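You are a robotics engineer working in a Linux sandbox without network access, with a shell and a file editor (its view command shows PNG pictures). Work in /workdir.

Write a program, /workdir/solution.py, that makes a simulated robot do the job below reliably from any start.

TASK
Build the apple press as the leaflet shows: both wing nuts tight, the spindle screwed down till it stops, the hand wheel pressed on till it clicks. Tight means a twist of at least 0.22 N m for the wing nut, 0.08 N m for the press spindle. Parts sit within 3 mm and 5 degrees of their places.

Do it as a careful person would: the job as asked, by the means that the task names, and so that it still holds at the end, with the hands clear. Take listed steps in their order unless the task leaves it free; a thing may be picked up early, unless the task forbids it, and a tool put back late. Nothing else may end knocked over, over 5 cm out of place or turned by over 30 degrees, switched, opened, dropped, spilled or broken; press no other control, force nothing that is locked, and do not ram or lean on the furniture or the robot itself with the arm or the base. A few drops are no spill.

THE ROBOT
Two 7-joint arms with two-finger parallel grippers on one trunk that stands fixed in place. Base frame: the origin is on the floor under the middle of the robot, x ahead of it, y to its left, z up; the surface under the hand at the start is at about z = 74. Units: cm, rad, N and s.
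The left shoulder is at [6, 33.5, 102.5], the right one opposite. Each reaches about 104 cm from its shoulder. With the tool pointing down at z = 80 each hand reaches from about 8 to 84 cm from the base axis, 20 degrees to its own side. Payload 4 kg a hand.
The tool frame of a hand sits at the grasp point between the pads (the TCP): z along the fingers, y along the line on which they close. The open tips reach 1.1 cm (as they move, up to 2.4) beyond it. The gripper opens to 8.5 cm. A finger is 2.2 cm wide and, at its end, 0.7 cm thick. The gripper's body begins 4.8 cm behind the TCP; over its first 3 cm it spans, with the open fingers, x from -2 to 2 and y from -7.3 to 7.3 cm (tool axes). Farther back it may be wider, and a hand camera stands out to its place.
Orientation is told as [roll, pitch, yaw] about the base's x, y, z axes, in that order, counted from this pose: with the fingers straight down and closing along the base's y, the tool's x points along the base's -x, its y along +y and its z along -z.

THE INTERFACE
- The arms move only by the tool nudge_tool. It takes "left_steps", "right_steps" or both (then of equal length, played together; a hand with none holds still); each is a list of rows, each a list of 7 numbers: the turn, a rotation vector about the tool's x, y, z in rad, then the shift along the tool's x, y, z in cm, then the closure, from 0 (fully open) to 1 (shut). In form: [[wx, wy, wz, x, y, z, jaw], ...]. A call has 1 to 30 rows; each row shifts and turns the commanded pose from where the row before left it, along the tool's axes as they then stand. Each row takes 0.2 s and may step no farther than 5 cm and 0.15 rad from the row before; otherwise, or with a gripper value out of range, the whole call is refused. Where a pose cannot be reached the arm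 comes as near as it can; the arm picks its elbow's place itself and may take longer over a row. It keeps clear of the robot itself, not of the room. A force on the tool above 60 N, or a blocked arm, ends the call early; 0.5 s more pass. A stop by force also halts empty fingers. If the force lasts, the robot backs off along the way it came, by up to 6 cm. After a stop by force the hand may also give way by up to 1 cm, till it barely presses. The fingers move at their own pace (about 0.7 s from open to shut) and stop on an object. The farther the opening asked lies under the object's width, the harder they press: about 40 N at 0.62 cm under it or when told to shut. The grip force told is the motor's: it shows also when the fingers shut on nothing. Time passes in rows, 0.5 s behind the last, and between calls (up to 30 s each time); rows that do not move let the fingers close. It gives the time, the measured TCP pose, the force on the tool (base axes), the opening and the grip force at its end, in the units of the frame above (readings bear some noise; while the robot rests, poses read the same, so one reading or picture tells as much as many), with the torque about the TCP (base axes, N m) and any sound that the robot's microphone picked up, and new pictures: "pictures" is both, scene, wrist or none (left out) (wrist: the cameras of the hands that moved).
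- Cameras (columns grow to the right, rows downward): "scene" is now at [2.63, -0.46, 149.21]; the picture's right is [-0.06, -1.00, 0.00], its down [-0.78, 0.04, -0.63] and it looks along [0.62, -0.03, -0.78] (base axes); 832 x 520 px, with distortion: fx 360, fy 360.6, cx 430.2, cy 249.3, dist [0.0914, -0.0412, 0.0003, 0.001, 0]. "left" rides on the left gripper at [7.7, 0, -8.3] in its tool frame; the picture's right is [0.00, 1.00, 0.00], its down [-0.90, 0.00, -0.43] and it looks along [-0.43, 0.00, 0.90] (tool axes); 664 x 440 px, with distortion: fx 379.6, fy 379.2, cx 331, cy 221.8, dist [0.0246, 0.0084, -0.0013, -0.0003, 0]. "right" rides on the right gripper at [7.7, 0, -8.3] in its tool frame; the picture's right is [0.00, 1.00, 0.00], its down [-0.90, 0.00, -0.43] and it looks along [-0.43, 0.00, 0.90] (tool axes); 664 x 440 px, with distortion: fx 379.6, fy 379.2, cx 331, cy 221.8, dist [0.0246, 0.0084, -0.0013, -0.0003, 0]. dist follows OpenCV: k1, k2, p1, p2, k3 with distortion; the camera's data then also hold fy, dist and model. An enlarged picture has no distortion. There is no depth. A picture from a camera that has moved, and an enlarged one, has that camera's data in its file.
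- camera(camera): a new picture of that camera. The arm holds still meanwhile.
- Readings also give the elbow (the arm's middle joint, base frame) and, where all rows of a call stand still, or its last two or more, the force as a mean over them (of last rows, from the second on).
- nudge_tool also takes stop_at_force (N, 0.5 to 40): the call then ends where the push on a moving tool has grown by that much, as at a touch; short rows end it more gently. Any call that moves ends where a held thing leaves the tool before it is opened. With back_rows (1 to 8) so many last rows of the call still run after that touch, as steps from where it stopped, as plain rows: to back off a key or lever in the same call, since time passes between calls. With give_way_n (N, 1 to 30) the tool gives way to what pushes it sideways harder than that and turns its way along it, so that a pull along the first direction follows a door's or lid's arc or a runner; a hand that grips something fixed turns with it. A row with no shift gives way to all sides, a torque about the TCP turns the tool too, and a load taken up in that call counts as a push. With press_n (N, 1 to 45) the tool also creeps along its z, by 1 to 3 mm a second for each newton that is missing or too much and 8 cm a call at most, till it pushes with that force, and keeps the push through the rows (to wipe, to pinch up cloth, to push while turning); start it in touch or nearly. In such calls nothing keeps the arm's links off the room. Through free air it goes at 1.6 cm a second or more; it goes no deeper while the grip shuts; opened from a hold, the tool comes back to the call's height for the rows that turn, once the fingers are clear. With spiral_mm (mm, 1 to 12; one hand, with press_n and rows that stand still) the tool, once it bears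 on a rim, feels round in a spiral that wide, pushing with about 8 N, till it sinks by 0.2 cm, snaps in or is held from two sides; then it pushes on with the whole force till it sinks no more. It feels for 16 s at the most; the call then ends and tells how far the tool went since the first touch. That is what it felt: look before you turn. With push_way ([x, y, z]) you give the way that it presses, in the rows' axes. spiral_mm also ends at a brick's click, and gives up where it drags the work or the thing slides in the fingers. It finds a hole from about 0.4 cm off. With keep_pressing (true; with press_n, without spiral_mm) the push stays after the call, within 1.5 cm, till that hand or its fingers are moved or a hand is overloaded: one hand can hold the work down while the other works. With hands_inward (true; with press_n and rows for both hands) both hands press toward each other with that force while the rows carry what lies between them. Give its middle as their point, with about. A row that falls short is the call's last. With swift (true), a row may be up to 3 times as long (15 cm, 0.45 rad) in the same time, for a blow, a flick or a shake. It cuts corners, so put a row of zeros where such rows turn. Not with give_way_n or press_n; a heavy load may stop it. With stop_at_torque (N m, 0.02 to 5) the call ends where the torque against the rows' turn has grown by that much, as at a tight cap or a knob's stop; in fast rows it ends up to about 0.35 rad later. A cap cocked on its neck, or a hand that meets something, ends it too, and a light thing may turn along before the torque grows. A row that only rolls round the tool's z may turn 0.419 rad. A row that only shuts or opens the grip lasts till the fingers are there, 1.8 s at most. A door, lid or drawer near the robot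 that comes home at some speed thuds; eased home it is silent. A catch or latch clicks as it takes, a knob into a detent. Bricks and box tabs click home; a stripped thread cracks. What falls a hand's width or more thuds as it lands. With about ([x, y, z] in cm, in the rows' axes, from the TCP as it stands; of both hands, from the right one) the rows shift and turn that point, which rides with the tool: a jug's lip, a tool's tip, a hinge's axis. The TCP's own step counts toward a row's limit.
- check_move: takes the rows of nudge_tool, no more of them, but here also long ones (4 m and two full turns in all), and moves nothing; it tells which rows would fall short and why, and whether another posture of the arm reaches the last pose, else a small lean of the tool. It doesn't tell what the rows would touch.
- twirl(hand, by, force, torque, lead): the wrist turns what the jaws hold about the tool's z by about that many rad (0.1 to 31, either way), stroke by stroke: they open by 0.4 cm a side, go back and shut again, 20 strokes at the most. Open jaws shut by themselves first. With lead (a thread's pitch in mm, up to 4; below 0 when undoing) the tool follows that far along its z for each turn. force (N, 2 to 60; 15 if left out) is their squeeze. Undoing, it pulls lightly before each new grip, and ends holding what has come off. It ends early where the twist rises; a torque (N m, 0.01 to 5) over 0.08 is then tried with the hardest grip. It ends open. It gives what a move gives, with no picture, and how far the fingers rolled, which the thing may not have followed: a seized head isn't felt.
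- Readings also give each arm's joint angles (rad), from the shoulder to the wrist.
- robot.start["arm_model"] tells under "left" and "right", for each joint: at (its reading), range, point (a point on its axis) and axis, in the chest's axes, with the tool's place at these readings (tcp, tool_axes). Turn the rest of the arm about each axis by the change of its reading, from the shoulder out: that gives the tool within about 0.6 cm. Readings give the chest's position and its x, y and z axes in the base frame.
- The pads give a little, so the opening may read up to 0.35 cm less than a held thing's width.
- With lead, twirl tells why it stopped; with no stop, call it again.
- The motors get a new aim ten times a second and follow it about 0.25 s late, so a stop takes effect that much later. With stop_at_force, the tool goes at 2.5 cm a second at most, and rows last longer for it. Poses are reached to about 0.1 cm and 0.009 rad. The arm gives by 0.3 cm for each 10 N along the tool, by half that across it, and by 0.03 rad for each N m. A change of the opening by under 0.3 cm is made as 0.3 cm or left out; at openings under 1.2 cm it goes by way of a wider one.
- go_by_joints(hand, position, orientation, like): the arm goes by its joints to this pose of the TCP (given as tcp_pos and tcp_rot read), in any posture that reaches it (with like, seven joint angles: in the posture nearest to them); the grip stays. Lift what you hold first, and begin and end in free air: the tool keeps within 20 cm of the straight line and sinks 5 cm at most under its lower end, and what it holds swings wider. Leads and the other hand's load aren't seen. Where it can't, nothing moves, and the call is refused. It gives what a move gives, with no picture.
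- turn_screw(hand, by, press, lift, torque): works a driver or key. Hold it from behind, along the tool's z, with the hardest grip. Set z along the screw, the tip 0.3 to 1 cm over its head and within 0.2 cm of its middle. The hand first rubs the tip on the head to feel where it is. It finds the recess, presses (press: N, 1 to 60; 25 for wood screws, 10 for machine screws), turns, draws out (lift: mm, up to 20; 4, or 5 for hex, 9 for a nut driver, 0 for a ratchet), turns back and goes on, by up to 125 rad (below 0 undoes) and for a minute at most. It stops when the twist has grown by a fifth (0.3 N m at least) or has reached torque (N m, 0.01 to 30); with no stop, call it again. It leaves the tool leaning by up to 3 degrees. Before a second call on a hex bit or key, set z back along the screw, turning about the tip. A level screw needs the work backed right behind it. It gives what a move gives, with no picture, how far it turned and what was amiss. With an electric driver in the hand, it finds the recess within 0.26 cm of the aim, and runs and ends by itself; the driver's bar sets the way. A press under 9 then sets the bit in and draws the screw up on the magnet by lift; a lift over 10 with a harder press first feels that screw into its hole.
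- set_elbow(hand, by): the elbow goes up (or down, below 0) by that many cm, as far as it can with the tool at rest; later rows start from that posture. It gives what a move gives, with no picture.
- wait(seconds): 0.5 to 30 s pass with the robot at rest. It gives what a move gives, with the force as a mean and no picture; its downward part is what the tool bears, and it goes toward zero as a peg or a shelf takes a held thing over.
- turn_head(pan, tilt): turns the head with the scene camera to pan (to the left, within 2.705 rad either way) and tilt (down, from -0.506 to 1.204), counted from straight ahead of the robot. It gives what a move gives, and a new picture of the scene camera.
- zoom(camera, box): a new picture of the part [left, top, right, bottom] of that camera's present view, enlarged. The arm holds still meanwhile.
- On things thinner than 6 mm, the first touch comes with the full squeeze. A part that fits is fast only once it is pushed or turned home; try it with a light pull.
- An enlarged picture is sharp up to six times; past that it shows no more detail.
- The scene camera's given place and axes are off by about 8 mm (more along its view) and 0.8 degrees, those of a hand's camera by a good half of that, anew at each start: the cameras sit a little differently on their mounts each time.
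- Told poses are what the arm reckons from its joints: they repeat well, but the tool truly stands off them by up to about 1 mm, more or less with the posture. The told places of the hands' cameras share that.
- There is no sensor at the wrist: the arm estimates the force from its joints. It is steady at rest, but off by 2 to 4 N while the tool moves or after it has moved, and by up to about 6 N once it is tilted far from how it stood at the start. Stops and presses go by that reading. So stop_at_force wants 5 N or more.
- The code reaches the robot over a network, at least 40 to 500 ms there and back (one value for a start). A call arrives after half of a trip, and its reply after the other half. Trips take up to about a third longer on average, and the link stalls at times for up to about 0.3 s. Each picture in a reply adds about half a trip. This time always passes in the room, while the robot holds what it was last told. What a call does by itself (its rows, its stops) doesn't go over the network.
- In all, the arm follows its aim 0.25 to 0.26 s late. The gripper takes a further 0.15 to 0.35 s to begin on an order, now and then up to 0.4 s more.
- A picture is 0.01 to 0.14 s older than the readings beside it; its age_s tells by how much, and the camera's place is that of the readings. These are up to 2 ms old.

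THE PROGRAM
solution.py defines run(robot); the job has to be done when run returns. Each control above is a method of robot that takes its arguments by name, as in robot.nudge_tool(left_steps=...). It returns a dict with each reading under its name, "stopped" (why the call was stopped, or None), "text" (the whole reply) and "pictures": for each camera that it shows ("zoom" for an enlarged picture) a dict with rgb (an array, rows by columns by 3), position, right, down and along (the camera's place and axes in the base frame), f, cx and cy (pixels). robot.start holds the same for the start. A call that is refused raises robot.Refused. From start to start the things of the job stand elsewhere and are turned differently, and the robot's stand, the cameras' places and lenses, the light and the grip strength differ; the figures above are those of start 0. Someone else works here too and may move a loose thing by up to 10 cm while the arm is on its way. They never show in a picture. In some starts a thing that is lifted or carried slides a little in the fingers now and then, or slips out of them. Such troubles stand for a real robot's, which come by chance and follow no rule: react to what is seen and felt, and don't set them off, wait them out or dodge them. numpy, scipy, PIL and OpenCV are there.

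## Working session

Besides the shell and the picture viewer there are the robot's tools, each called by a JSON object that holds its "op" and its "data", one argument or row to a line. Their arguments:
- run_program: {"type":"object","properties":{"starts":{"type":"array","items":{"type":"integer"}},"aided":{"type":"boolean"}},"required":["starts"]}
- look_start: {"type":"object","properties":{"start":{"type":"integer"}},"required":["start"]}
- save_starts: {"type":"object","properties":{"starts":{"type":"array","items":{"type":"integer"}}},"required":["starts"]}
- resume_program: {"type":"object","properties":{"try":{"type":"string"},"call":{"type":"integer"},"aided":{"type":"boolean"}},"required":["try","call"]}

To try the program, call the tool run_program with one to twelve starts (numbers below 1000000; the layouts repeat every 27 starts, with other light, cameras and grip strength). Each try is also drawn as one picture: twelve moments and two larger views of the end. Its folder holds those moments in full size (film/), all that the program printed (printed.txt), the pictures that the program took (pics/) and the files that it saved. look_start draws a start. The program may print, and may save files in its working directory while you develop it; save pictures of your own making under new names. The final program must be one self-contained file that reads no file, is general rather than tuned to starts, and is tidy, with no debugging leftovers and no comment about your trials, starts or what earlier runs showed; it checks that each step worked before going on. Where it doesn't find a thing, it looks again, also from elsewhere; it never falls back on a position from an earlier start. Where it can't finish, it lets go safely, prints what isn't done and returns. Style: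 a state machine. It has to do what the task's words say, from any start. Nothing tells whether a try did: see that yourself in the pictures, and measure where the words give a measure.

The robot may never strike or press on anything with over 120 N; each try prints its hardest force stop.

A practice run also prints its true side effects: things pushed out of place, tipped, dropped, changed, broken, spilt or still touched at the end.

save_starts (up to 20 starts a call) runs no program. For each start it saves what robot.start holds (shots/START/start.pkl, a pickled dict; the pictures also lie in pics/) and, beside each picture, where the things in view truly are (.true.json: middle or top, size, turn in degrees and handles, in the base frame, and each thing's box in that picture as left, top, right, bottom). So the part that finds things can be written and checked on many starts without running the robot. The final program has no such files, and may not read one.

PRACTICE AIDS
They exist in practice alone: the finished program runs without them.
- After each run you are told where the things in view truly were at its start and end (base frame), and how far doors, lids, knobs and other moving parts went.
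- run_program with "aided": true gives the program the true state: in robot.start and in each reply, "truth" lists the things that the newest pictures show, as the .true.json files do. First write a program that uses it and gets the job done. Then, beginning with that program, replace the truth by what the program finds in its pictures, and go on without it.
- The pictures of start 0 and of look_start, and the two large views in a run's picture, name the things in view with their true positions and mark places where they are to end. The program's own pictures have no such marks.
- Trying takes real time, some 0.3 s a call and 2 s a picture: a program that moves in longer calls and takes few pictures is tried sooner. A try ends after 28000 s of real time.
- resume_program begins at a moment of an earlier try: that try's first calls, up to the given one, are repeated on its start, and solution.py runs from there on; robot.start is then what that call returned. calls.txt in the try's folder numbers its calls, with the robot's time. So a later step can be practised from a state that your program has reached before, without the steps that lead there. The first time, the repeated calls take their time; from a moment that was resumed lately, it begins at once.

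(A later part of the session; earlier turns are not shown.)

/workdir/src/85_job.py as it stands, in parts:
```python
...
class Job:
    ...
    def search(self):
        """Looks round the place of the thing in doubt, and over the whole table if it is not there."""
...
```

View /workdir/tmp/a.png

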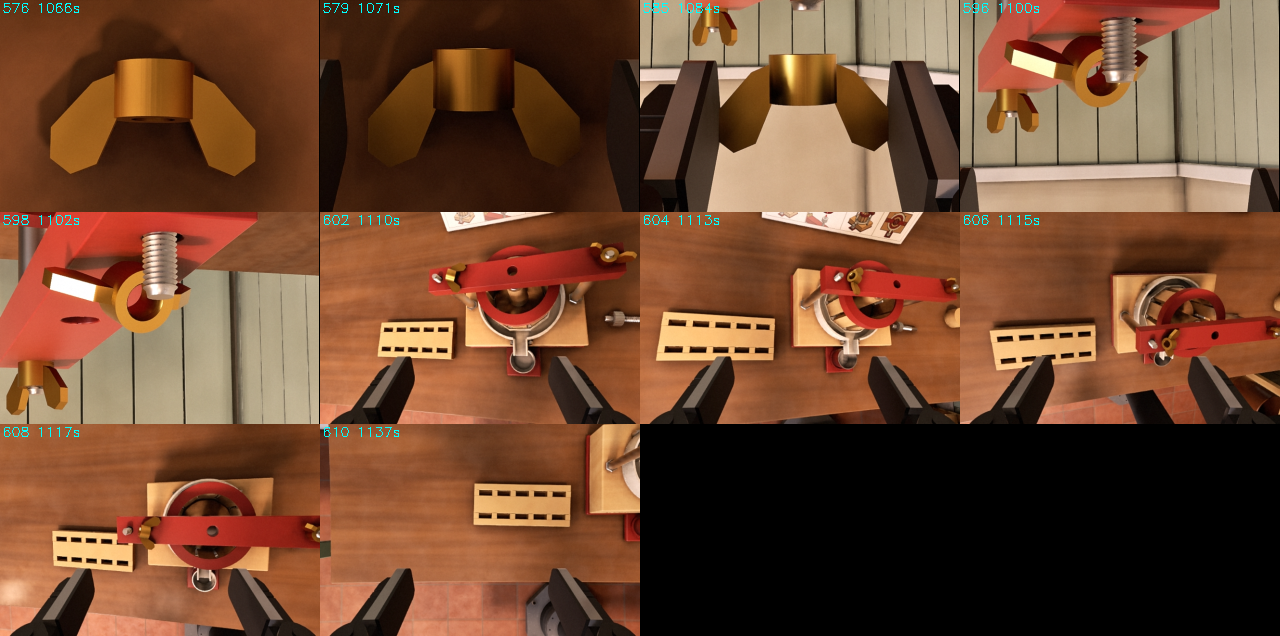

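```bash
cd /workdir && python3 - <<'E'
import glob,re,collections
H=collections.defaultdict(list)
for d in sorted(glob.glob('runs/023*')+glob.glob('runs/027*')+glob.glob('runs/029*')+glob.glob('runs/032*')+glob.glob('runs/037*')):
    part=None;n=0;ms=[]
    for l in open(d+'/log.txt'):
        if '== PLAN' in l: part=l.split('PLAN')[1].split()[1]+('*' if 'STAGE' in l else ''); n=0; ms=[]; side=re.search('left|right',l).group()[0]
        elif ' grasp gap' in l: n=0; ms=[]
        elif ' match ' in l: w=l.split('match')[1].split(); ms.append(w[0][0]+w[2][1:]+'/'+w[4])
        elif 'FORCE' in l: n+=1
        elif 'insert d' in l or 'TROUBLE in insert' in l:
            H[part].append((d[-3:]+side,n if 'insert d' in l else 99,ms))
for p,L in H.items():
    print(p,len(L),sorted(collections.Counter(n for _,n,_ in L).items()))
for p in ('nut','wheel','beam','spindle'): print(p,[(a,n,' '.join(m)) for a,n,m in H[p] if n>1])
print([' '.join(m) for a,n,m in H['nut'] if n==1][:30])
E
```

```text
cup 32 [(1, 30), (3, 1), (5, 1)]
pan 34 [(1, 32), (2, 1), (7, 1)]
stave 312 [(0, 9), (1, 298), (2, 1), (4, 3), (7, 1)]
hoop 31 [(1, 31)]
plate 31 [(1, 31)]
beam 31 [(1, 29), (5, 1), (13, 1)]
nut 59 [(1, 51), (2, 1), (3, 1), (4, 4), (5, 1), (12, 1)]
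spindle 27 [(1, 27)]
wheel 32 [(1, 17), (2, 3), (3, 2), (4, 1), (5, 2), (9, 2), (11, 1), (16, 2), (99, 2)]
stave* 13 [(1, 13)]
spindle* 6 [(1, 6)]
nut* 14 [(1, 14)]
pan* 3 [(1, 3)]
nut [('101r', 4, 'n.92/186 b.84/40 n.78/429 n.88/143 n.64/140 n.53/168 n.51/178 n.71/318 n.91/183 n.47/166 n.50/156 n.41/191 n.56/363 n.93/178 n.50/160 n.53/149 n.41/190 n.55/356 n.93/168 n.49/165 n.49/162 n.41/188 n.56/340 n.91/184 n.49/163 n.53/154 n.43/190 n.54/363 n.93/181 n.48/162 n.52/156 n.40/200 n.56/361 n.93/175 n.50/166 n.51/157 n.41/186 n.57/347 n.93/182 n.50/155 n.53/146 n.41/196 n.59/363 n.92/173 n.48/166 n.48/158 n.40/193 n.57/344 n.92/184 n.48/162 n.50/153 n.42/187 n.56/366 n.93/173 n.47/152 n.46/147 n.40/186 n.58/344 n.93/160 n.45/154 n.45/148 n.39/174 n.59/329 n.93/176 n.47/151 n.48/145 n.40/176 n.61/347'), ('105r', 2, 'n.90/189 b.92/44 n.85/429 n.91/186 n.47/183 n.51/149 n.56/144 n.88/383 n.93/179 n.47/159 n.47/153 n.40/178 n.55/357 n.88/171 n.48/162 n.47/154 n.44/180 n.54/351 n.89/178 n.51/158 n.52/152 n.45/180 n.60/352 n.91/173 n.51/163 n.49/156 n.45/182 n.53/350 n.92/174 n.51/161 n.49/164 n.46/182 n.59/349 n.90/172 n.51/158 n.49/154 n.44/181 n.60/350 n.92/170 n.50/169 n.48/166 n.44/180 n.54/348 n.90/173 n.52/159 n.50/157 n.44/183 n.56/330 n.92/170 n.51/143 n.44/151 n.41/171 n.56/324 n.90/155 n.49/145 n.45/152 n.40/170 n.57/320 n.90/164 n.49/152 n.46/153 n.41/171 n.62/328 n.88/156 n.47/141 n.43/143 n.37/168 n.59/321 n.85/164 n.45/145 n.43/143 n.38/170 n.58/324 n.44/126 n.76/111 n.35/154 n.30/165 n.63/276'), ('109l', 5, 'n.78/179 b.00/0 b.00/0 n.75/463 n.86/154 n.57/154 n.48/173 n.54/158 n.86/339 n.92/182 n.55/158 n.51/149 n.40/202 n.83/367 n.88/181 n.56/156 n.51/152 n.44/197 n.88/364 n.90/185 n.57/156 n.51/156 n.43/203 n.88/370 n.91/180 n.57/150 n.51/156 n.42/200 n.90/367 n.89/184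 n.58/155 n.54/150 n.43/202 n.90/370 n.90/180 n.56/155 n.53/152 n.41/180 n.62/362 n.93/181 n.54/157 n.53/152 n.40/182 n.81/368 n.89/187 n.56/155 n.47/137 n.40/191 n.79/352 n.89/175 n.50/151 n.48/143 n.38/194 n.70/348 n.89/171 n.53/147 n.46/145 n.42/191 n.91/346 n.89/169 n.54/144 n.47/145 n.37/172 n.85/345 n.88/173 n.53/126 n.50/140 n.38/188 n.91/319 n.83/172 n.51/129 n.51/127 n.46/141 n.82/358'), ('116l', 4, 'n.89/192 b.83/27 n.88/431 n.91/160 n.53/164 n.48/172 n.42/191 n.76/352 n.91/179 n.56/148 n.47/159 n.43/174 n.52/376 n.90/181 n.49/158 n.48/164 n.46/184 n.53/382 n.92/180 n.53/154 n.50/158 n.44/185 n.55/379 n.91/180 n.52/157 n.49/165 n.45/182 n.51/378 n.91/183 n.50/160 n.48/160 n.44/185 n.54/379 n.89/180 n.53/155 n.49/166 n.44/184 n.51/380 n.91/181 n.57/159 n.49/157 n.44/191 n.54/372 n.92/179 n.53/160 n.47/168 n.44/184 n.54/377 n.90/183 n.55/160 n.44/155 n.38/176 n.55/361 n.93/171 n.51/145 n.45/156 n.40/174 n.56/354 n.91/172 n.51/146 n.43/156 n.40/174 n.56/358 n.89/171 n.46/143 n.42/157 n.35/172 n.54/355'), ('118r', 3, 'n.93/187 b.89/37 n.90/427 n.91/163 n.51/179 n.51/168 n.55/164 n.55/352 n.94/181 n.52/161 n.50/161 n.44/184 n.56/386 n.93/183 n.53/152 n.50/160 n.50/183 n.56/388 n.91/185 n.49/162 n.47/163 n.58/201 n.57/388 n.93/176 n.55/142 n.50/151 n.53/200 n.58/387 n.92/182 n.51/157 n.50/159 n.49/206 n.59/388 n.91/182 n.51/159 n.48/168 n.51/198 n.62/387 n.91/180 n.54/159 n.47/167 n.57/203 n.58/388 n.90/184 n.52/156 n.49/160 n.52/205 n.59/388 n.92/185 n.51/159 n.49/162 n.57/201 n.61/386 n.91/172 n.49/153 n.45/154 n.55/189 n.60/388 n.91/174 n.50/145 n.46/156 n.57/190 n.61/365 n.87/171 n.46/149 n.42/156 n.52/193 n.58/366 n.88/162 n.46/150 n.44/158 n.43/162 n.84/353'), ('122r', 12, 'n.83/160 b.00/0 b.00/0 n.77/422'), ('124r', 4, 'n.90/190 b.79/35 n.89/431 n.89/157 n.51/179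 n.52/164 n.59/141 n.57/351 n.93/185 n.50/166 n.52/143 n.44/168 n.55/387 n.91/186 n.53/155 n.55/155 n.44/203 n.53/386 n.91/185 n.60/144 n.59/138 n.42/198 n.56/385 n.92/185 n.52/165 n.54/155 n.42/182 n.58/387 n.91/185 n.54/152 n.52/149 n.43/180 n.55/386 n.90/182 n.51/158 n.55/143 n.44/198 n.56/388 n.91/184 n.54/153 n.53/149 n.42/177 n.57/385 n.91/185 n.52/159 n.52/152 n.43/178 n.55/387 n.91/183 n.50/160 n.51/150 n.42/191 n.55/388 n.91/175 n.48/149 n.50/137 n.40/190 n.55/387 n.91/185 n.52/165 n.52/152 n.44/203 n.57/367 n.88/174 n.48/148 n.48/134 n.88/174 n.49/361'), ('125l', 4, 'n.86/159 b.00/0 b.00/0 n.82/400 n.90/161 n.55/165 n.48/172 n.53/159 n.84/362 n.93/184 n.54/157 n.51/155 n.42/192 n.51/386 n.91/186 n.56/153 n.50/160 n.39/184 n.54/388 n.93/185 n.54/156 n.50/157 n.42/197 n.55/387 n.92/183 n.57/156 n.52/158 n.41/185 n.54/384 n.93/184 n.55/159 n.50/154 n.40/189 n.54/388 n.93/182 n.54/152 n.50/156 n.40/205 n.52/387 n.94/185 n.54/158 n.52/151 n.40/192 n.54/390 n.94/181 n.53/156 n.50/165 n.41/187 n.56/390 n.93/178 n.54/153 n.52/160 n.42/192 n.54/390 n.93/182 n.55/148 n.52/161 n.44/184 n.58/384 n.93/171 n.51/148 n.47/157 n.40/186 n.44/366 n.90/168 n.49/148 n.45/152 n.37/181 n.51/360')]
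wheel [('101r', 4, 'w.87/48 s.41/55 w.65/148'), ('104r', 5, 'w.90/48 s.66/79 w.74/135'), ('106r', 2, 'w.96/48 s.73/93 w.77/125 b.56/611 c.70/199 h.88/288 p.54/106 b.57/587 c.87/173 h.92/284 p.59/122'), ('108r', 3, 'w.73/72 s.54/72 w.84/122 b.62/629 c.81/209 h.92/293 p.69/130'), ('111r', 99, 'w.92/48 s.47/66 s.72/92 w.92/48 w.51/149'), ('111r', 16, 'w.92/48 s.47/66 s.72/92 w.92/48 w.51/149'), ('111r', 11, 'w.89/48 s.63/93 w.72/122 b.50/659 c.61/204 h.87/300 p.38/80 b.54/604 c.57/199 h.83/291 p.41/89 b.53/608 c.64/168 h.87/288 p.42/89'), ('113r', 2, 'w.80/69 s.47/68 s.47/68 w.93/113 b.68/618 c.74/207 h.84/282 p.51/125'), ('119r', 9, 'w.92/47 s.73/92 w.78/123'), ('119l', 9, 'w.75/71 s.44/46 s.48/47 w.56/150 p.84/410 c.80/194 h.90/286'), ('122r', 3, 'w.96/48 s.62/58 w.78/138 b.63/538 c.80/201 h.85/293'), ('124r', 2, 'w.92/48 s.57/54 w.71/125 b.77/542 c.81/187 h.83/299'), ('126r', 5, 'w.93/66 s.57/75 w.96/114 b.75/541 c.86/172 h.85/284'), ('148r', 99, 'w.77/70 s.50/70 s.71/60 w.90/69 w.98/117'), ('148r', 16, 'w.77/70 s.50/70 s.71/60 w.90/69 w.98/117')]
beam [('112l', 13, 'b.87/116 b.74/158 b.87/386'), ('142l', 5, 'b.78/88 b.50/148 b.54/142 b.84/358')]
spindle []
['n.90/188 b.82/26 n.82/428 n.91/162 n.50/170 n.53/168 n.45/183 n.84/345 n.90/180 n.52/151 n.49/160 n.47/167 n.78/369 n.90/182 n.53/153 n.49/158 n.46/163 n.91/366 n.91/180 n.54/151 n.50/159 n.47/169 n.77/372 n.91/182 n.53/159 n.52/155 n.49/161 n.90/365 n.92/180 n.57/144 n.50/152 n.46/186 n.70/367 n.92/181 n.54/155 n.49/161 n.47/183 n.77/369 n.93/180 n.54/155 n.49/160 n.43/184 n.63/370 n.92/181 n.54/154 n.49/165 n.40/180 n.66/366 n.91/180 n.50/158 n.48/161 n.43/185 n.77/366 n.94/181 n.53/157 n.50/157 n.46/184 n.90/366 n.92/180 n.56/154 n.49/158 n.45/185 n.83/360 n.89/171 n.50/146 n.45/144 n.41/172 n.57/365 n.88/172 n.45/157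 n.43/156 n.43/159 n.88/343', 'n.88/185 b.76/39 n.90/429 n.92/159 n.49/183 n.55/155 n.64/140 n.60/355 n.87/170 n.51/160 n.46/166 n.40/200 n.55/370 n.89/179 n.50/157 n.48/162 n.39/183 n.51/374 n.92/176 n.52/156 n.49/156 n.40/184 n.49/380 n.92/183 n.55/156 n.53/154 n.42/170 n.51/387 n.92/184 n.51/161 n.49/161 n.40/183 n.55/383 n.92/182 n.51/154 n.51/157 n.40/184 n.51/386 n.91/185 n.51/165 n.51/160 n.42/170 n.52/385 n.91/173 n.49/166 n.44/172 n.41/180 n.44/370 n.91/183 n.51/157 n.51/152 n.42/170 n.49/365 n.88/169 n.46/152 n.44/154 n.36/171 n.52/369 n.92/167 n.46/156 n.43/160 n.37/175 n.53/358 n.88/168 n.46/153 n.41/163 n.37/164 n.53/323', 'n.90/192 b.81/35 n.90/430 n.91/162 n.49/201 n.52/168 n.60/156 n.50/333 n.92/158 n.47/158 n.46/157 n.43/178 n.49/333 n.92/178 n.48/171 n.52/159 n.45/181 n.63/356 n.92/172 n.48/169 n.48/164 n.44/180 n.61/343 n.92/172 n.49/165 n.48/158 n.44/180 n.58/351 n.92/170 n.49/168 n.48/162 n.44/182 n.61/346 n.92/171 n.49/166 n.49/160 n.44/182 n.55/341 n.91/172 n.48/162 n.49/153 n.44/183 n.54/349 n.92/173 n.49/161 n.49/157 n.43/180 n.60/334 n.91/164 n.45/161 n.44/153 n.41/174 n.64/327 n.90/149 n.51/136 n.42/152 n.38/165 n.59/313 n.89/156 n.43/151 n.44/140 n.39/167 n.53/322 n.36/132 n.53/88 n.52/90 n.86/137 n.51/309 n.53/133 n.86/142 n.50/161 n.46/172 n.53/311', 'n.90/189 b.84/35 n.84/432 n.92/145 n.55/161 n.48/176 n.51/164 n.66/325 n.94/182 n.52/169 n.50/159 n.43/166 n.55/363 n.92/182 n.55/162 n.51/162 n.43/199 n.55/364 n.93/181 n.52/162 n.49/161 n.44/198 n.54/364 n.92/180 n.59/153 n.53/154 n.42/198 n.55/346 n.95/181 n.53/159 n.52/152 n.45/163 n.57/363 n.93/180 n.54/157 n.50/156 n.44/203 n.59/360 n.94/184 n.54/163 n.48/160 n.42/200 n.60/367 n.91/184 n.53/167 n.49/163 n.42/204 n.58/345 n.94/175 n.51/153 n.49/142 n.39/189 n.58/349 n.93/174 n.52/145 n.47/142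 n.40/193 n.56/344 n.94/170 n.55/143 n.51/137 n.43/184 n.57/341 n.92/173 n.53/147 n.53/140 n.41/184 n.59/341', 'n.96/189 b.88/31 n.91/432 n.93/157 n.50/183 n.51/171 n.58/159 n.88/359 n.91/184 n.51/155 n.49/154 n.43/172 n.56/387 n.91/184 n.50/153 n.51/157 n.44/172 n.51/384 n.90/184 n.51/152 n.50/152 n.44/167 n.60/384 n.90/186 n.51/154 n.50/154 n.43/200 n.71/387 n.90/184 n.51/155 n.50/154 n.44/175 n.56/390 n.91/185 n.50/157 n.51/153 n.45/166 n.53/386 n.91/185 n.52/149 n.51/152 n.44/171 n.76/386 n.89/184 n.50/150 n.49/160 n.44/172 n.88/389 n.91/185 n.53/149 n.51/151 n.45/171 n.67/390 n.91/177 n.54/154 n.53/154 n.44/174 n.72/389 n.90/175 n.50/139 n.50/143 n.41/180 n.67/368 n.87/173 n.47/142 n.46/145 n.38/173 n.71/368', 'n.89/190 b.75/43 n.92/430 n.93/167 n.47/179 n.48/167 n.53/169 n.78/364 n.90/179 n.51/159 n.47/157 n.38/185 n.62/370 n.91/175 n.48/170 n.47/165 n.38/179 n.75/373 n.92/173 n.48/170 n.49/163 n.39/182 n.77/371 n.94/172 n.51/166 n.46/164 n.39/183 n.73/369 n.94/172 n.49/163 n.51/157 n.41/182 n.61/366 n.92/173 n.48/166 n.46/165 n.41/184 n.66/349 n.94/173 n.47/154 n.44/153 n.37/170 n.64/349 n.91/165 n.46/162 n.47/152 n.37/173 n.76/349 n.93/166 n.46/154 n.45/149 n.43/177 n.67/350 n.93/165 n.46/157 n.47/152 n.45/176 n.70/344 n.91/161 n.47/154 n.41/152 n.39/175 n.61/319 n.94/146 n.46/132 n.43/135 n.41/159 n.84/314', 'n.90/187 b.84/27 n.88/431 n.92/163 n.54/180 n.52/159 n.56/156 n.56/372 n.88/183 n.48/164 n.51/150 n.39/165 n.54/386 n.90/183 n.48/161 n.49/158 n.41/199 n.54/389 n.91/184 n.48/162 n.51/151 n.43/165 n.54/384 n.90/184 n.50/161 n.49/153 n.41/199 n.54/385 n.90/183 n.49/160 n.49/154 n.41/165 n.53/383 n.89/183 n.50/157 n.51/151 n.39/183 n.53/386 n.89/185 n.49/165 n.48/157 n.40/169 n.53/382 n.91/184 n.50/155 n.50/156 n.42/199 n.56/382 n.90/184 n.48/149 n.47/142 n.37/159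 n.49/365 n.88/173 n.47/146 n.45/152 n.38/188 n.55/356 n.89/171 n.45/154 n.46/141 n.38/177 n.54/359 n.89/170 n.52/146 n.48/141 n.40/188 n.53/360', 'n.92/187 b.82/32 n.89/431 n.85/151 n.63/135 n.54/158 n.52/168 n.58/328 n.91/183 n.46/170 n.47/156 n.46/190 n.53/360 n.90/180 n.50/160 n.51/157 n.47/184 n.46/357 n.88/182 n.53/157 n.51/146 n.47/183 n.53/363 n.88/180 n.50/156 n.52/152 n.46/183 n.53/344 n.89/185 n.49/161 n.49/146 n.44/184 n.53/365 n.88/182 n.50/164 n.49/162 n.45/183 n.81/363 n.89/181 n.51/156 n.51/148 n.43/184 n.55/341 n.89/187 n.49/166 n.50/156 n.45/184 n.52/366 n.89/184 n.50/163 n.49/159 n.43/184 n.51/350 n.89/187 n.48/157 n.51/149 n.44/183 n.52/366 n.87/172 n.48/150 n.47/146 n.41/176 n.51/356 n.87/170 n.43/150 n.48/146 n.41/174 n.47/343 n.90/179 n.52/139 n.55/136 n.46/163 n.89/353', 'n.89/188 b.87/31 n.55/432 n.91/163 n.55/163 n.53/169 n.55/163 n.62/361 n.87/179 n.49/163 n.48/152 n.46/151 n.56/386 n.88/183 n.48/162 n.49/152 n.49/201 n.57/385 n.86/179 n.48/165 n.49/153 n.41/203 n.55/384 n.86/181 n.47/158 n.49/151 n.45/201 n.57/388 n.83/184 n.49/158 n.48/153 n.46/201 n.56/387 n.86/181 n.47/164 n.48/159 n.45/204 n.57/387 n.86/183 n.50/152 n.50/150 n.47/204 n.58/386 n.86/183 n.47/165 n.47/157 n.47/203 n.55/385 n.85/181 n.47/162 n.49/147 n.43/159 n.56/385 n.87/175 n.47/159 n.46/151 n.45/194 n.58/372 n.83/173 n.46/154 n.47/144 n.46/190 n.57/367 n.84/173 n.44/149 n.43/149 n.44/192 n.54/362', 'n.93/190 b.76/38 n.85/429 n.89/148 n.57/150 n.48/171 n.56/160 n.59/346 n.92/178 n.48/163 n.45/162 n.42/183 n.56/383 n.89/184 n.47/160 n.45/167 n.42/183 n.55/380 n.91/180 n.47/161 n.45/165 n.44/182 n.56/383 n.91/176 n.50/161 n.45/166 n.45/183 n.56/384 n.92/178 n.47/159 n.48/161 n.43/182 n.57/384 n.90/180 n.48/159 n.46/162 n.44/185 n.56/383 n.90/181 n.49/161 n.44/171 n.45/182 n.56/382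 n.90/180 n.48/157 n.47/163 n.42/183 n.56/384 n.90/179 n.48/164 n.43/173 n.43/182 n.55/381 n.88/166 n.50/157 n.42/154 n.42/175 n.54/381 n.87/171 n.43/162 n.43/155 n.41/178 n.54/384 n.86/163 n.42/156 n.39/163 n.38/179 n.50/358', 'n.91/187 b.67/26 n.91/430 n.89/148 n.66/140 n.53/171 n.57/170 n.91/328 n.95/158 n.55/155 n.46/163 n.43/180 n.66/343 n.94/167 n.53/160 n.52/159 n.43/179 n.56/343 n.94/160 n.55/152 n.50/157 n.43/180 n.59/342 n.94/168 n.53/162 n.49/157 n.43/177 n.65/349 n.93/167 n.56/150 n.52/146 n.44/178 n.58/346 n.95/171 n.53/161 n.55/154 n.43/181 n.57/351 n.94/169 n.53/156 n.51/149 n.42/179 n.59/349 n.95/164 n.52/146 n.50/148 n.40/177 n.57/341 n.91/161 n.54/143 n.47/144 n.40/171 n.64/340 n.92/157 n.52/144 n.45/149 n.40/169 n.62/335 n.93/159 n.52/143 n.49/140 n.40/174 n.67/335 n.93/158 n.51/144 n.48/131 n.39/153 n.72/303', 'n.92/187 b.85/34 n.88/428 n.92/159 n.48/184 n.50/173 n.54/154 n.54/321 n.91/182 n.45/175 n.48/171 n.42/165 n.53/358 n.92/184 n.47/168 n.50/161 n.40/183 n.53/361 n.92/182 n.48/168 n.53/157 n.42/200 n.52/360 n.92/183 n.50/167 n.54/161 n.41/196 n.53/357 n.94/179 n.50/164 n.52/160 n.42/199 n.55/360 n.92/184 n.50/163 n.53/159 n.42/196 n.53/358 n.91/184 n.50/168 n.51/160 n.40/181 n.52/361 n.91/176 n.50/165 n.50/158 n.41/180 n.53/320 n.90/172 n.43/161 n.47/151 n.38/193 n.53/339 n.90/167 n.47/148 n.46/150 n.38/184 n.56/321 n.91/170 n.47/152 n.49/140 n.40/175 n.53/331 n.86/161 n.47/130 n.47/131 n.38/166 n.56/282', 'n.93/193 b.86/51 n.91/429 n.89/170 n.50/185 n.51/162 n.57/156 n.51/356 n.92/164 n.50/163 n.47/163 n.46/180 n.50/378 n.93/157 n.55/150 n.48/166 n.44/178 n.49/376 n.90/159 n.55/150 n.47/165 n.45/178 n.50/371 n.92/158 n.56/151 n.48/165 n.44/179 n.50/376 n.91/160 n.53/152 n.49/157 n.44/178 n.50/370 n.91/164 n.53/157 n.48/169 n.45/178 n.50/379 n.92/157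 n.54/155 n.44/165 n.45/177 n.49/375 n.93/160 n.50/151 n.47/157 n.42/172 n.52/363 n.93/145 n.47/156 n.41/157 n.41/171 n.50/352 n.91/146 n.50/148 n.43/154 n.40/167 n.51/351 n.91/152 n.48/150 n.44/158 n.39/172 n.52/351 n.86/146 n.43/155 n.40/164 n.36/170 n.53/351', 'n.96/192 b.74/36 n.91/430 n.90/152 n.47/183 n.47/174 n.59/155 n.57/343 n.91/172 n.48/169 n.43/176 n.44/200 n.49/380 n.92/175 n.48/164 n.45/173 n.42/199 n.49/368 n.90/184 n.50/157 n.49/153 n.42/199 n.51/381 n.92/174 n.47/168 n.44/176 n.43/185 n.51/386 n.92/170 n.50/163 n.44/168 n.42/184 n.48/364 n.93/184 n.51/160 n.49/158 n.41/182 n.54/386 n.92/173 n.49/167 n.43/174 n.44/188 n.48/363 n.94/175 n.48/148 n.46/150 n.39/196 n.54/368 n.89/173 n.48/151 n.41/166 n.41/181 n.50/356 n.87/169 n.51/138 n.45/147 n.42/171 n.77/359 n.93/159 n.51/142 n.47/145 n.37/174 n.54/366 n.90/161 n.50/146 n.42/166 n.41/189 n.52/357 n.88/164 n.45/155 n.38/158 n.38/194 n.57/351', 'n.95/186 b.90/52 n.88/428 n.91/168 n.56/162 n.46/173 n.50/178 n.54/368 n.94/178 n.53/168 n.53/156 n.48/155 n.54/371 n.94/181 n.56/160 n.46/165 n.44/192 n.58/372 n.95/178 n.51/169 n.52/155 n.48/155 n.54/368 n.95/180 n.57/160 n.48/158 n.42/196 n.56/375 n.95/180 n.53/162 n.50/168 n.42/184 n.56/375 n.94/183 n.55/162 n.48/161 n.42/198 n.56/381 n.93/181 n.54/166 n.49/163 n.42/183 n.59/372 n.94/178 n.50/170 n.50/157 n.41/181 n.54/367 n.95/172 n.52/166 n.50/162 n.40/183 n.55/359 n.95/167 n.50/150 n.46/155 n.39/172 n.56/357 n.94/169 n.49/156 n.46/145 n.41/183 n.57/356 n.92/172 n.44/150 n.44/150 n.38/181 n.58/352 n.88/163 n.45/145 n.46/144 n.32/160 n.74/350', 'n.82/173 b.00/0 b.00/0 n.83/434 n.94/145 n.58/146 n.50/170 n.59/162 n.76/334 n.91/185 n.52/153 n.51/150 n.40/184 n.82/371 n.88/187 n.52/152 n.51/156 n.40/185 n.84/370 n.92/185 n.53/161 n.51/155 n.43/199 n.70/371 n.91/186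 n.51/155 n.53/155 n.43/203 n.89/369 n.92/182 n.53/161 n.53/152 n.41/183 n.81/368 n.90/187 n.50/159 n.50/160 n.41/204 n.90/369 n.93/183 n.53/164 n.51/152 n.43/173 n.80/372 n.90/186 n.52/159 n.51/154 n.42/173 n.77/370 n.91/184 n.53/155 n.49/157 n.42/195 n.89/370 n.91/187 n.52/160 n.50/155 n.43/172 n.89/370 n.92/184 n.55/156 n.51/153 n.42/174 n.89/367 n.89/182 n.53/157 n.48/161 n.38/182 n.79/366 n.90/164 n.64/142 n.49/167 n.46/191 n.84/349 n.89/178 n.56/147 n.53/147 n.45/173 n.88/365', 'n.94/189 b.94/50 n.90/433 n.92/146 n.61/168 n.50/162 n.62/140 n.89/343 n.94/180 n.53/158 n.48/157 n.44/192 n.55/374 n.93/183 n.52/163 n.52/152 n.43/189 n.59/369 n.93/183 n.52/161 n.50/159 n.39/180 n.62/373 n.92/182 n.55/157 n.50/158 n.41/186 n.57/375 n.94/180 n.51/160 n.52/157 n.43/188 n.61/372 n.92/183 n.53/156 n.52/152 n.41/174 n.57/373 n.93/178 n.55/158 n.50/159 n.42/188 n.56/373 n.93/183 n.52/159 n.52/153 n.42/194 n.63/372 n.91/185 n.52/152 n.49/157 n.38/181 n.63/372 n.92/183 n.51/158 n.52/161 n.44/194 n.68/375 n.93/176 n.53/149 n.53/141 n.43/157 n.54/371 n.90/177 n.51/148 n.48/150 n.39/177 n.61/359', 'n.86/168 b.00/0 b.00/0 n.83/436 n.88/154 n.52/167 n.50/178 n.58/157 n.59/351 n.90/162 n.54/150 n.45/169 n.40/194 n.52/374 n.92/169 n.54/154 n.47/166 n.38/183 n.49/361 n.90/179 n.49/161 n.49/157 n.40/182 n.53/385 n.91/165 n.53/149 n.46/162 n.40/194 n.48/351 n.90/177 n.52/159 n.47/156 n.40/200 n.55/384 n.90/164 n.50/157 n.46/162 n.40/198 n.52/378 n.92/161 n.52/153 n.45/166 n.40/197 n.53/372 n.91/161 n.51/156 n.47/164 n.39/183 n.53/379 n.91/162 n.48/150 n.43/153 n.38/163 n.51/363 n.91/160 n.48/148 n.44/155 n.38/185 n.53/358 n.91/159 n.50/139 n.44/150 n.39/160 n.53/358 n.85/156 n.42/155 n.38/162 n.33/169 n.52/355', 'n.90/190 b.82/26 n.86/431 n.92/145 n.65/137 n.51/173 n.49/188 n.90/317 n.92/183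 n.51/160 n.53/147 n.39/203 n.62/359 n.90/182 n.50/162 n.50/156 n.40/193 n.66/360 n.94/173 n.51/162 n.50/150 n.42/182 n.73/348 n.93/167 n.55/152 n.51/149 n.40/180 n.64/345 n.96/172 n.51/163 n.51/153 n.41/183 n.77/342 n.93/181 n.50/159 n.53/149 n.43/185 n.80/358 n.95/171 n.52/161 n.50/154 n.43/184 n.69/345 n.92/185 n.49/159 n.51/149 n.42/184 n.64/361 n.95/171 n.52/158 n.52/151 n.43/183 n.62/350 n.92/161 n.49/148 n.49/144 n.39/170 n.60/321 n.93/167 n.49/150 n.49/141 n.40/178 n.65/329 n.90/158 n.49/150 n.52/140 n.42/171 n.66/321', 'n.92/191 b.83/35 n.90/431 n.93/144 n.52/175 n.49/171 n.61/137 n.65/321 n.92/177 n.54/150 n.50/154 n.41/186 n.62/362 n.92/186 n.53/153 n.53/151 n.42/178 n.62/370 n.93/186 n.52/159 n.50/155 n.40/187 n.55/368 n.93/188 n.52/155 n.52/154 n.41/185 n.54/369 n.92/185 n.50/161 n.50/157 n.42/176 n.54/364 n.93/186 n.52/153 n.50/152 n.41/181 n.54/368 n.94/179 n.52/154 n.49/151 n.44/178 n.53/362 n.94/182 n.53/156 n.49/156 n.40/186 n.52/343 n.91/176 n.49/145 n.47/143 n.39/163 n.61/348 n.90/174 n.50/145 n.48/142 n.39/163 n.53/344 n.92/175 n.48/154 n.46/149 n.39/166 n.57/347 n.89/170 n.48/148 n.46/147 n.37/168 n.58/341', 'n.88/187 b.80/31 n.78/430 n.95/162 n.57/154 n.57/154 n.47/186 n.92/350 n.91/175 n.55/151 n.51/149 n.41/200 n.66/372 n.92/178 n.54/152 n.50/157 n.43/204 n.82/363 n.93/173 n.55/158 n.50/159 n.41/192 n.71/369 n.93/176 n.53/156 n.50/162 n.40/183 n.77/362 n.92/175 n.53/155 n.51/158 n.40/184 n.91/362 n.91/177 n.56/159 n.50/159 n.42/201 n.76/363 n.92/178 n.55/154 n.52/154 n.42/201 n.62/367 n.91/183 n.55/144 n.53/148 n.38/195 n.90/367 n.93/177 n.56/156 n.52/155 n.44/201 n.70/369 n.93/173 n.57/157 n.52/161 n.42/199 n.73/363 n.93/166 n.52/152 n.48/149 n.38/175 n.83/344 n.88/167 n.51/146 n.48/146 n.38/188 n.63/346 n.92/159 n.52/141 n.52/138 n.43/167 n.89/347',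 'n.93/187 b.83/53 n.81/430 n.89/192 n.48/190 n.59/134 n.62/140 n.86/396 n.92/169 n.51/146 n.43/147 n.40/192 n.52/348 n.92/182 n.51/162 n.51/155 n.47/184 n.58/362 n.91/178 n.51/161 n.54/160 n.46/181 n.54/358 n.91/175 n.52/157 n.51/154 n.45/182 n.57/352 n.90/172 n.51/157 n.49/156 n.47/181 n.53/352 n.91/181 n.50/162 n.50/151 n.46/186 n.53/361 n.92/177 n.52/159 n.53/154 n.46/181 n.56/355 n.90/160 n.52/160 n.50/156 n.43/182 n.58/331 n.90/165 n.49/150 n.48/143 n.41/173 n.59/329 n.89/164 n.48/143 n.46/144 n.40/171 n.62/296 n.92/152 n.47/131 n.50/134 n.41/156 n.63/299 n.93/153 n.48/131 n.48/129 n.41/158 n.56/293', 'n.94/188 b.73/32 n.92/428 n.93/170 n.54/174 n.53/163 n.54/166 n.54/367 n.92/180 n.49/157 n.46/166 n.42/186 n.55/388 n.89/184 n.52/157 n.44/169 n.43/184 n.56/388 n.91/182 n.50/160 n.48/164 n.43/191 n.57/385 n.92/183 n.51/155 n.47/161 n.44/186 n.52/382 n.93/180 n.50/157 n.48/162 n.44/187 n.55/382 n.90/180 n.48/161 n.46/166 n.41/186 n.57/386 n.92/185 n.51/161 n.46/166 n.43/177 n.57/384 n.89/173 n.50/157 n.46/161 n.44/183 n.58/388 n.89/172 n.45/156 n.44/155 n.40/176 n.58/365 n.90/172 n.45/146 n.45/155 n.39/172 n.57/371 n.89/170 n.42/153 n.40/159 n.37/173 n.56/369 n.86/151 n.42/135 n.39/146 n.34/178 n.55/335', 'n.88/188 b.80/56 n.88/433 n.89/186 n.54/160 n.55/145 n.53/166 n.53/374 n.95/160 n.52/151 n.42/169 n.41/193 n.89/341 n.92/171 n.46/166 n.47/167 n.44/198 n.56/347 n.93/178 n.48/162 n.50/162 n.47/181 n.74/356 n.91/184 n.47/169 n.50/163 n.45/182 n.88/362 n.90/179 n.48/159 n.49/161 n.45/181 n.78/360 n.93/179 n.47/168 n.48/166 n.46/183 n.89/353 n.92/183 n.46/166 n.47/156 n.45/180 n.91/356 n.93/179 n.48/151 n.45/155 n.41/172 n.81/333 n.91/170 n.47/153 n.44/152 n.43/170 n.74/340 n.89/171 n.47/152 n.44/160 n.41/173 n.87/337 n.91/167 n.45/141 n.42/152 n.39/162 n.71/305 n.88/161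 n.43/128 n.44/124 n.39/145 n.88/295', 'n.87/198 b.62/46 n.89/433 n.90/182 n.42/161 n.44/168 n.46/168 n.86/381 n.92/178 n.49/166 n.48/164 n.42/170 n.86/374 n.91/180 n.49/164 n.49/160 n.43/170 n.70/379 n.91/181 n.47/167 n.49/167 n.43/200 n.82/379 n.90/180 n.48/169 n.48/168 n.43/198 n.68/383 n.92/181 n.51/160 n.48/164 n.40/178 n.78/378 n.90/180 n.50/165 n.50/163 n.43/172 n.72/377 n.92/180 n.47/166 n.48/163 n.44/169 n.87/357 n.92/182 n.44/158 n.47/157 n.42/189 n.85/358 n.91/168 n.47/147 n.45/154 n.41/162 n.91/355 n.92/171 n.47/148 n.45/151 n.39/192 n.89/357 n.94/167 n.43/153 n.47/152 n.40/182 n.68/355 n.90/169 n.42/135 n.45/137 n.37/169 n.86/357', 'n.93/185 b.72/34 n.92/423 n.92/141 n.54/175 n.47/186 n.59/143 n.57/339 n.92/186 n.52/159 n.53/148 n.46/183 n.55/377 n.91/184 n.53/159 n.53/160 n.45/179 n.60/371 n.92/186 n.52/161 n.53/154 n.47/179 n.55/376 n.89/184 n.52/156 n.52/158 n.46/181 n.53/376 n.91/186 n.53/160 n.54/156 n.47/180 n.55/380 n.91/187 n.53/157 n.56/148 n.46/180 n.56/379 n.93/185 n.56/153 n.55/146 n.45/175 n.55/379 n.93/187 n.56/157 n.51/151 n.46/184 n.58/373 n.92/181 n.51/164 n.50/149 n.47/173 n.55/361 n.92/175 n.52/145 n.49/148 n.44/163 n.72/355 n.91/172 n.51/152 n.47/148 n.43/177 n.56/351 n.90/180 n.50/147 n.49/143 n.43/171 n.59/347 n.88/174 n.51/134 n.51/136 n.45/161 n.87/355', 'n.84/176 b.57/45 n.76/462 n.89/184 n.53/160 n.50/151 n.42/179 n.86/385 n.92/185 n.50/155 n.48/153 n.40/181 n.52/392 n.91/186 n.54/161 n.51/158 n.42/205 n.55/390 n.92/184 n.52/156 n.52/153 n.43/202 n.61/392 n.90/187 n.53/152 n.52/155 n.43/201 n.56/389 n.90/185 n.53/154 n.53/151 n.42/202 n.64/390 n.91/185 n.55/155 n.51/154 n.42/184 n.56/388 n.91/185 n.55/160 n.52/151 n.44/202 n.56/390 n.89/187 n.55/157 n.52/151 n.47/200 n.58/393 n.90/186 n.53/160 n.51/153 n.48/200 n.58/391 n.90/174 n.48/153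 n.50/151 n.47/196 n.66/376 n.91/175 n.51/149 n.50/143 n.47/192 n.59/371 n.91/175 n.50/148 n.51/142 n.47/195 n.56/376', 'n.82/192 b.80/28 n.88/437 n.90/155 n.48/182 n.56/188 n.58/150 n.85/343 n.90/184 n.49/161 n.52/152 n.40/175 n.68/372 n.91/185 n.51/162 n.52/158 n.40/182 n.88/373 n.92/181 n.53/156 n.51/153 n.42/177 n.89/370 n.90/181 n.51/153 n.52/150 n.41/175 n.89/369 n.90/184 n.52/161 n.53/149 n.40/185 n.84/375 n.92/182 n.53/159 n.53/151 n.40/183 n.82/368 n.92/184 n.53/158 n.54/158 n.40/185 n.63/371 n.89/179 n.52/158 n.51/156 n.40/184 n.86/368 n.93/182 n.51/161 n.50/155 n.42/171 n.88/349 n.89/175 n.50/145 n.50/141 n.39/158 n.88/352 n.91/172 n.49/153 n.48/147 n.39/164 n.87/351 n.92/158 n.48/155 n.45/149 n.35/168 n.56/337', 'n.95/187 b.91/69 n.93/415 n.92/190 n.54/154 n.57/157 n.50/172 n.90/386 n.92/186 n.52/155 n.50/152 n.39/176 n.55/368 n.93/181 n.54/158 n.50/147 n.49/185 n.56/337 n.93/185 n.50/161 n.50/149 n.47/183 n.52/365 n.93/168 n.54/147 n.48/152 n.47/180 n.54/329 n.95/184 n.50/165 n.49/156 n.45/187 n.56/363 n.95/172 n.55/157 n.49/158 n.46/183 n.59/328 n.93/186 n.51/156 n.52/150 n.47/183 n.53/366 n.94/157 n.51/143 n.48/144 n.43/172 n.58/310 n.94/175 n.48/155 n.49/153 n.45/174 n.56/367 n.93/171 n.52/145 n.51/137 n.44/175 n.55/322 n.93/175 n.49/153 n.49/137 n.41/173 n.53/345 n.92/157 n.52/144 n.50/146 n.40/166 n.54/302', 'n.92/187 b.90/30 n.88/429 n.95/162 n.49/184 n.57/160 n.56/155 n.56/370 n.91/179 n.47/163 n.51/150 n.43/193 n.52/383 n.92/182 n.47/168 n.49/155 n.43/196 n.53/385 n.93/183 n.47/161 n.52/155 n.43/187 n.58/380 n.90/184 n.51/168 n.49/158 n.43/191 n.56/382 n.92/180 n.51/160 n.50/151 n.43/187 n.58/380 n.92/185 n.51/157 n.50/156 n.43/199 n.58/386 n.92/180 n.49/170 n.49/155 n.45/162 n.57/376 n.92/177 n.48/152 n.51/146 n.42/193 n.47/380 n.91/178 n.50/153 n.44/158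 n.40/176 n.58/357 n.92/172 n.47/157 n.45/152 n.39/179 n.59/368 n.92/169 n.46/152 n.48/141 n.41/186 n.48/360 n.90/174 n.50/153 n.46/148 n.41/190 n.57/356']
```

```bash
cd /workdir && cat tmp/u3.py
```

```text
import sys; sys.path[:0]=['/workdir/dev','/workdir/tmp']
from rv import *; from rv import _thaw
import re
cv2.setNumThreads(1); Hand.ground=None
rows={'nut':[],'wheel':[],'spindle':[]}
def num(f): return int(os.path.basename(f)[:4])
def load(f): top,memo,_,_=pickle.load(open(f,'rb')); return _thaw(top,memo,{},None)
for d in sorted(glob.glob('/workdir/runs/0[23][2379]_start1[0-9][0-9]')):
    try: R=Run(os.path.basename(d))
    except Exception as e: continue
    beam_seen=None
    for i,f in enumerate(R.snaps):
        if '_inspect' not in f: continue
        j=load(f)
        if not j.plan.goal.final or j.thing.name not in ('beam','nut','wheel','spindle'): continue
        n=num(f); ks=[k for k in sorted(R.pics) if k>n][:2]; V=[R.view(k) for k in ks]
        th=j.thing; m=j.bench.match(V,th,spreads((0.12,0.12,0.2),(0.025,0.025,0.02)))
        if m.support<0.45: continue
        fa=[g for g in R.snaps[:i] if '_align' in g][-1]; fi=[g for g in R.snaps[:i] if '_insert' in g][-1]; fr=[g for g in R.snaps[:i] if '_release' in g][-1]
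        ja,ji,jr=map(load,(fa,fi,fr)); hops=(num(fr)-num(fi)+1)//2
        seat=lambda q:(q.plan.goal.anchor.pose@q.plan.offset)[:2,3]
        if th.name=='beam':
            ch=m.pose@inverse(th.pose); beam_seen=flat(*m.pose[:3,3],yaw_of(ch))@shift(-th.pose[:3,3])@j.plan.goal.anchor.pose; continue
        if beam_seen is None: continue
        true=m.pose[:2,3]; v=R.view([k for k in sorted(R.pics) if k>num(fa)][0])
        ja.thing.pose=ji.thing.pose if False else ja.thing.pose
        mb=ja.bench.match([v],ja.bench.named('beam')[0],spreads((0.1,0.1,0),(0,0,0)))
        est={'before':seat(ja),'tracked':seat(ji),'beamseen':(beam_seen@j.plan.offset)[:2,3],'beamtrack':seat(ja)+(mb.pose-ja.bench.named('beam')[0].pose)[:2,3],'went':jr.thing.pose[:2,3]}
        if th.name=='wheel': est['spindle']=ja.bench.named('spindle')[0].pose[:2,3]
        rows[th.name].append((d[-3:],hops,j.plan.hand.side[0],{k:e-true for k,e in est.items()}))
for name,r in rows.items():
    print(name,len(r))
    for k in r[0][3]:
        e=np.array([np.linalg.norm(x[3][k]) for x in r]); print('  %-10s rms %.3f  90%% %.3f max %.3f'%(k,np.sqrt((e**2).mean()),np.quantile(e,.9),e.max()),'mean',np.mean([x[3][k] for x in r],0))
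    for x in r:
        if x[1]>1: print('    ',x[:3],{k:v.round(2).tolist() for k,v in x[3].items()})
```

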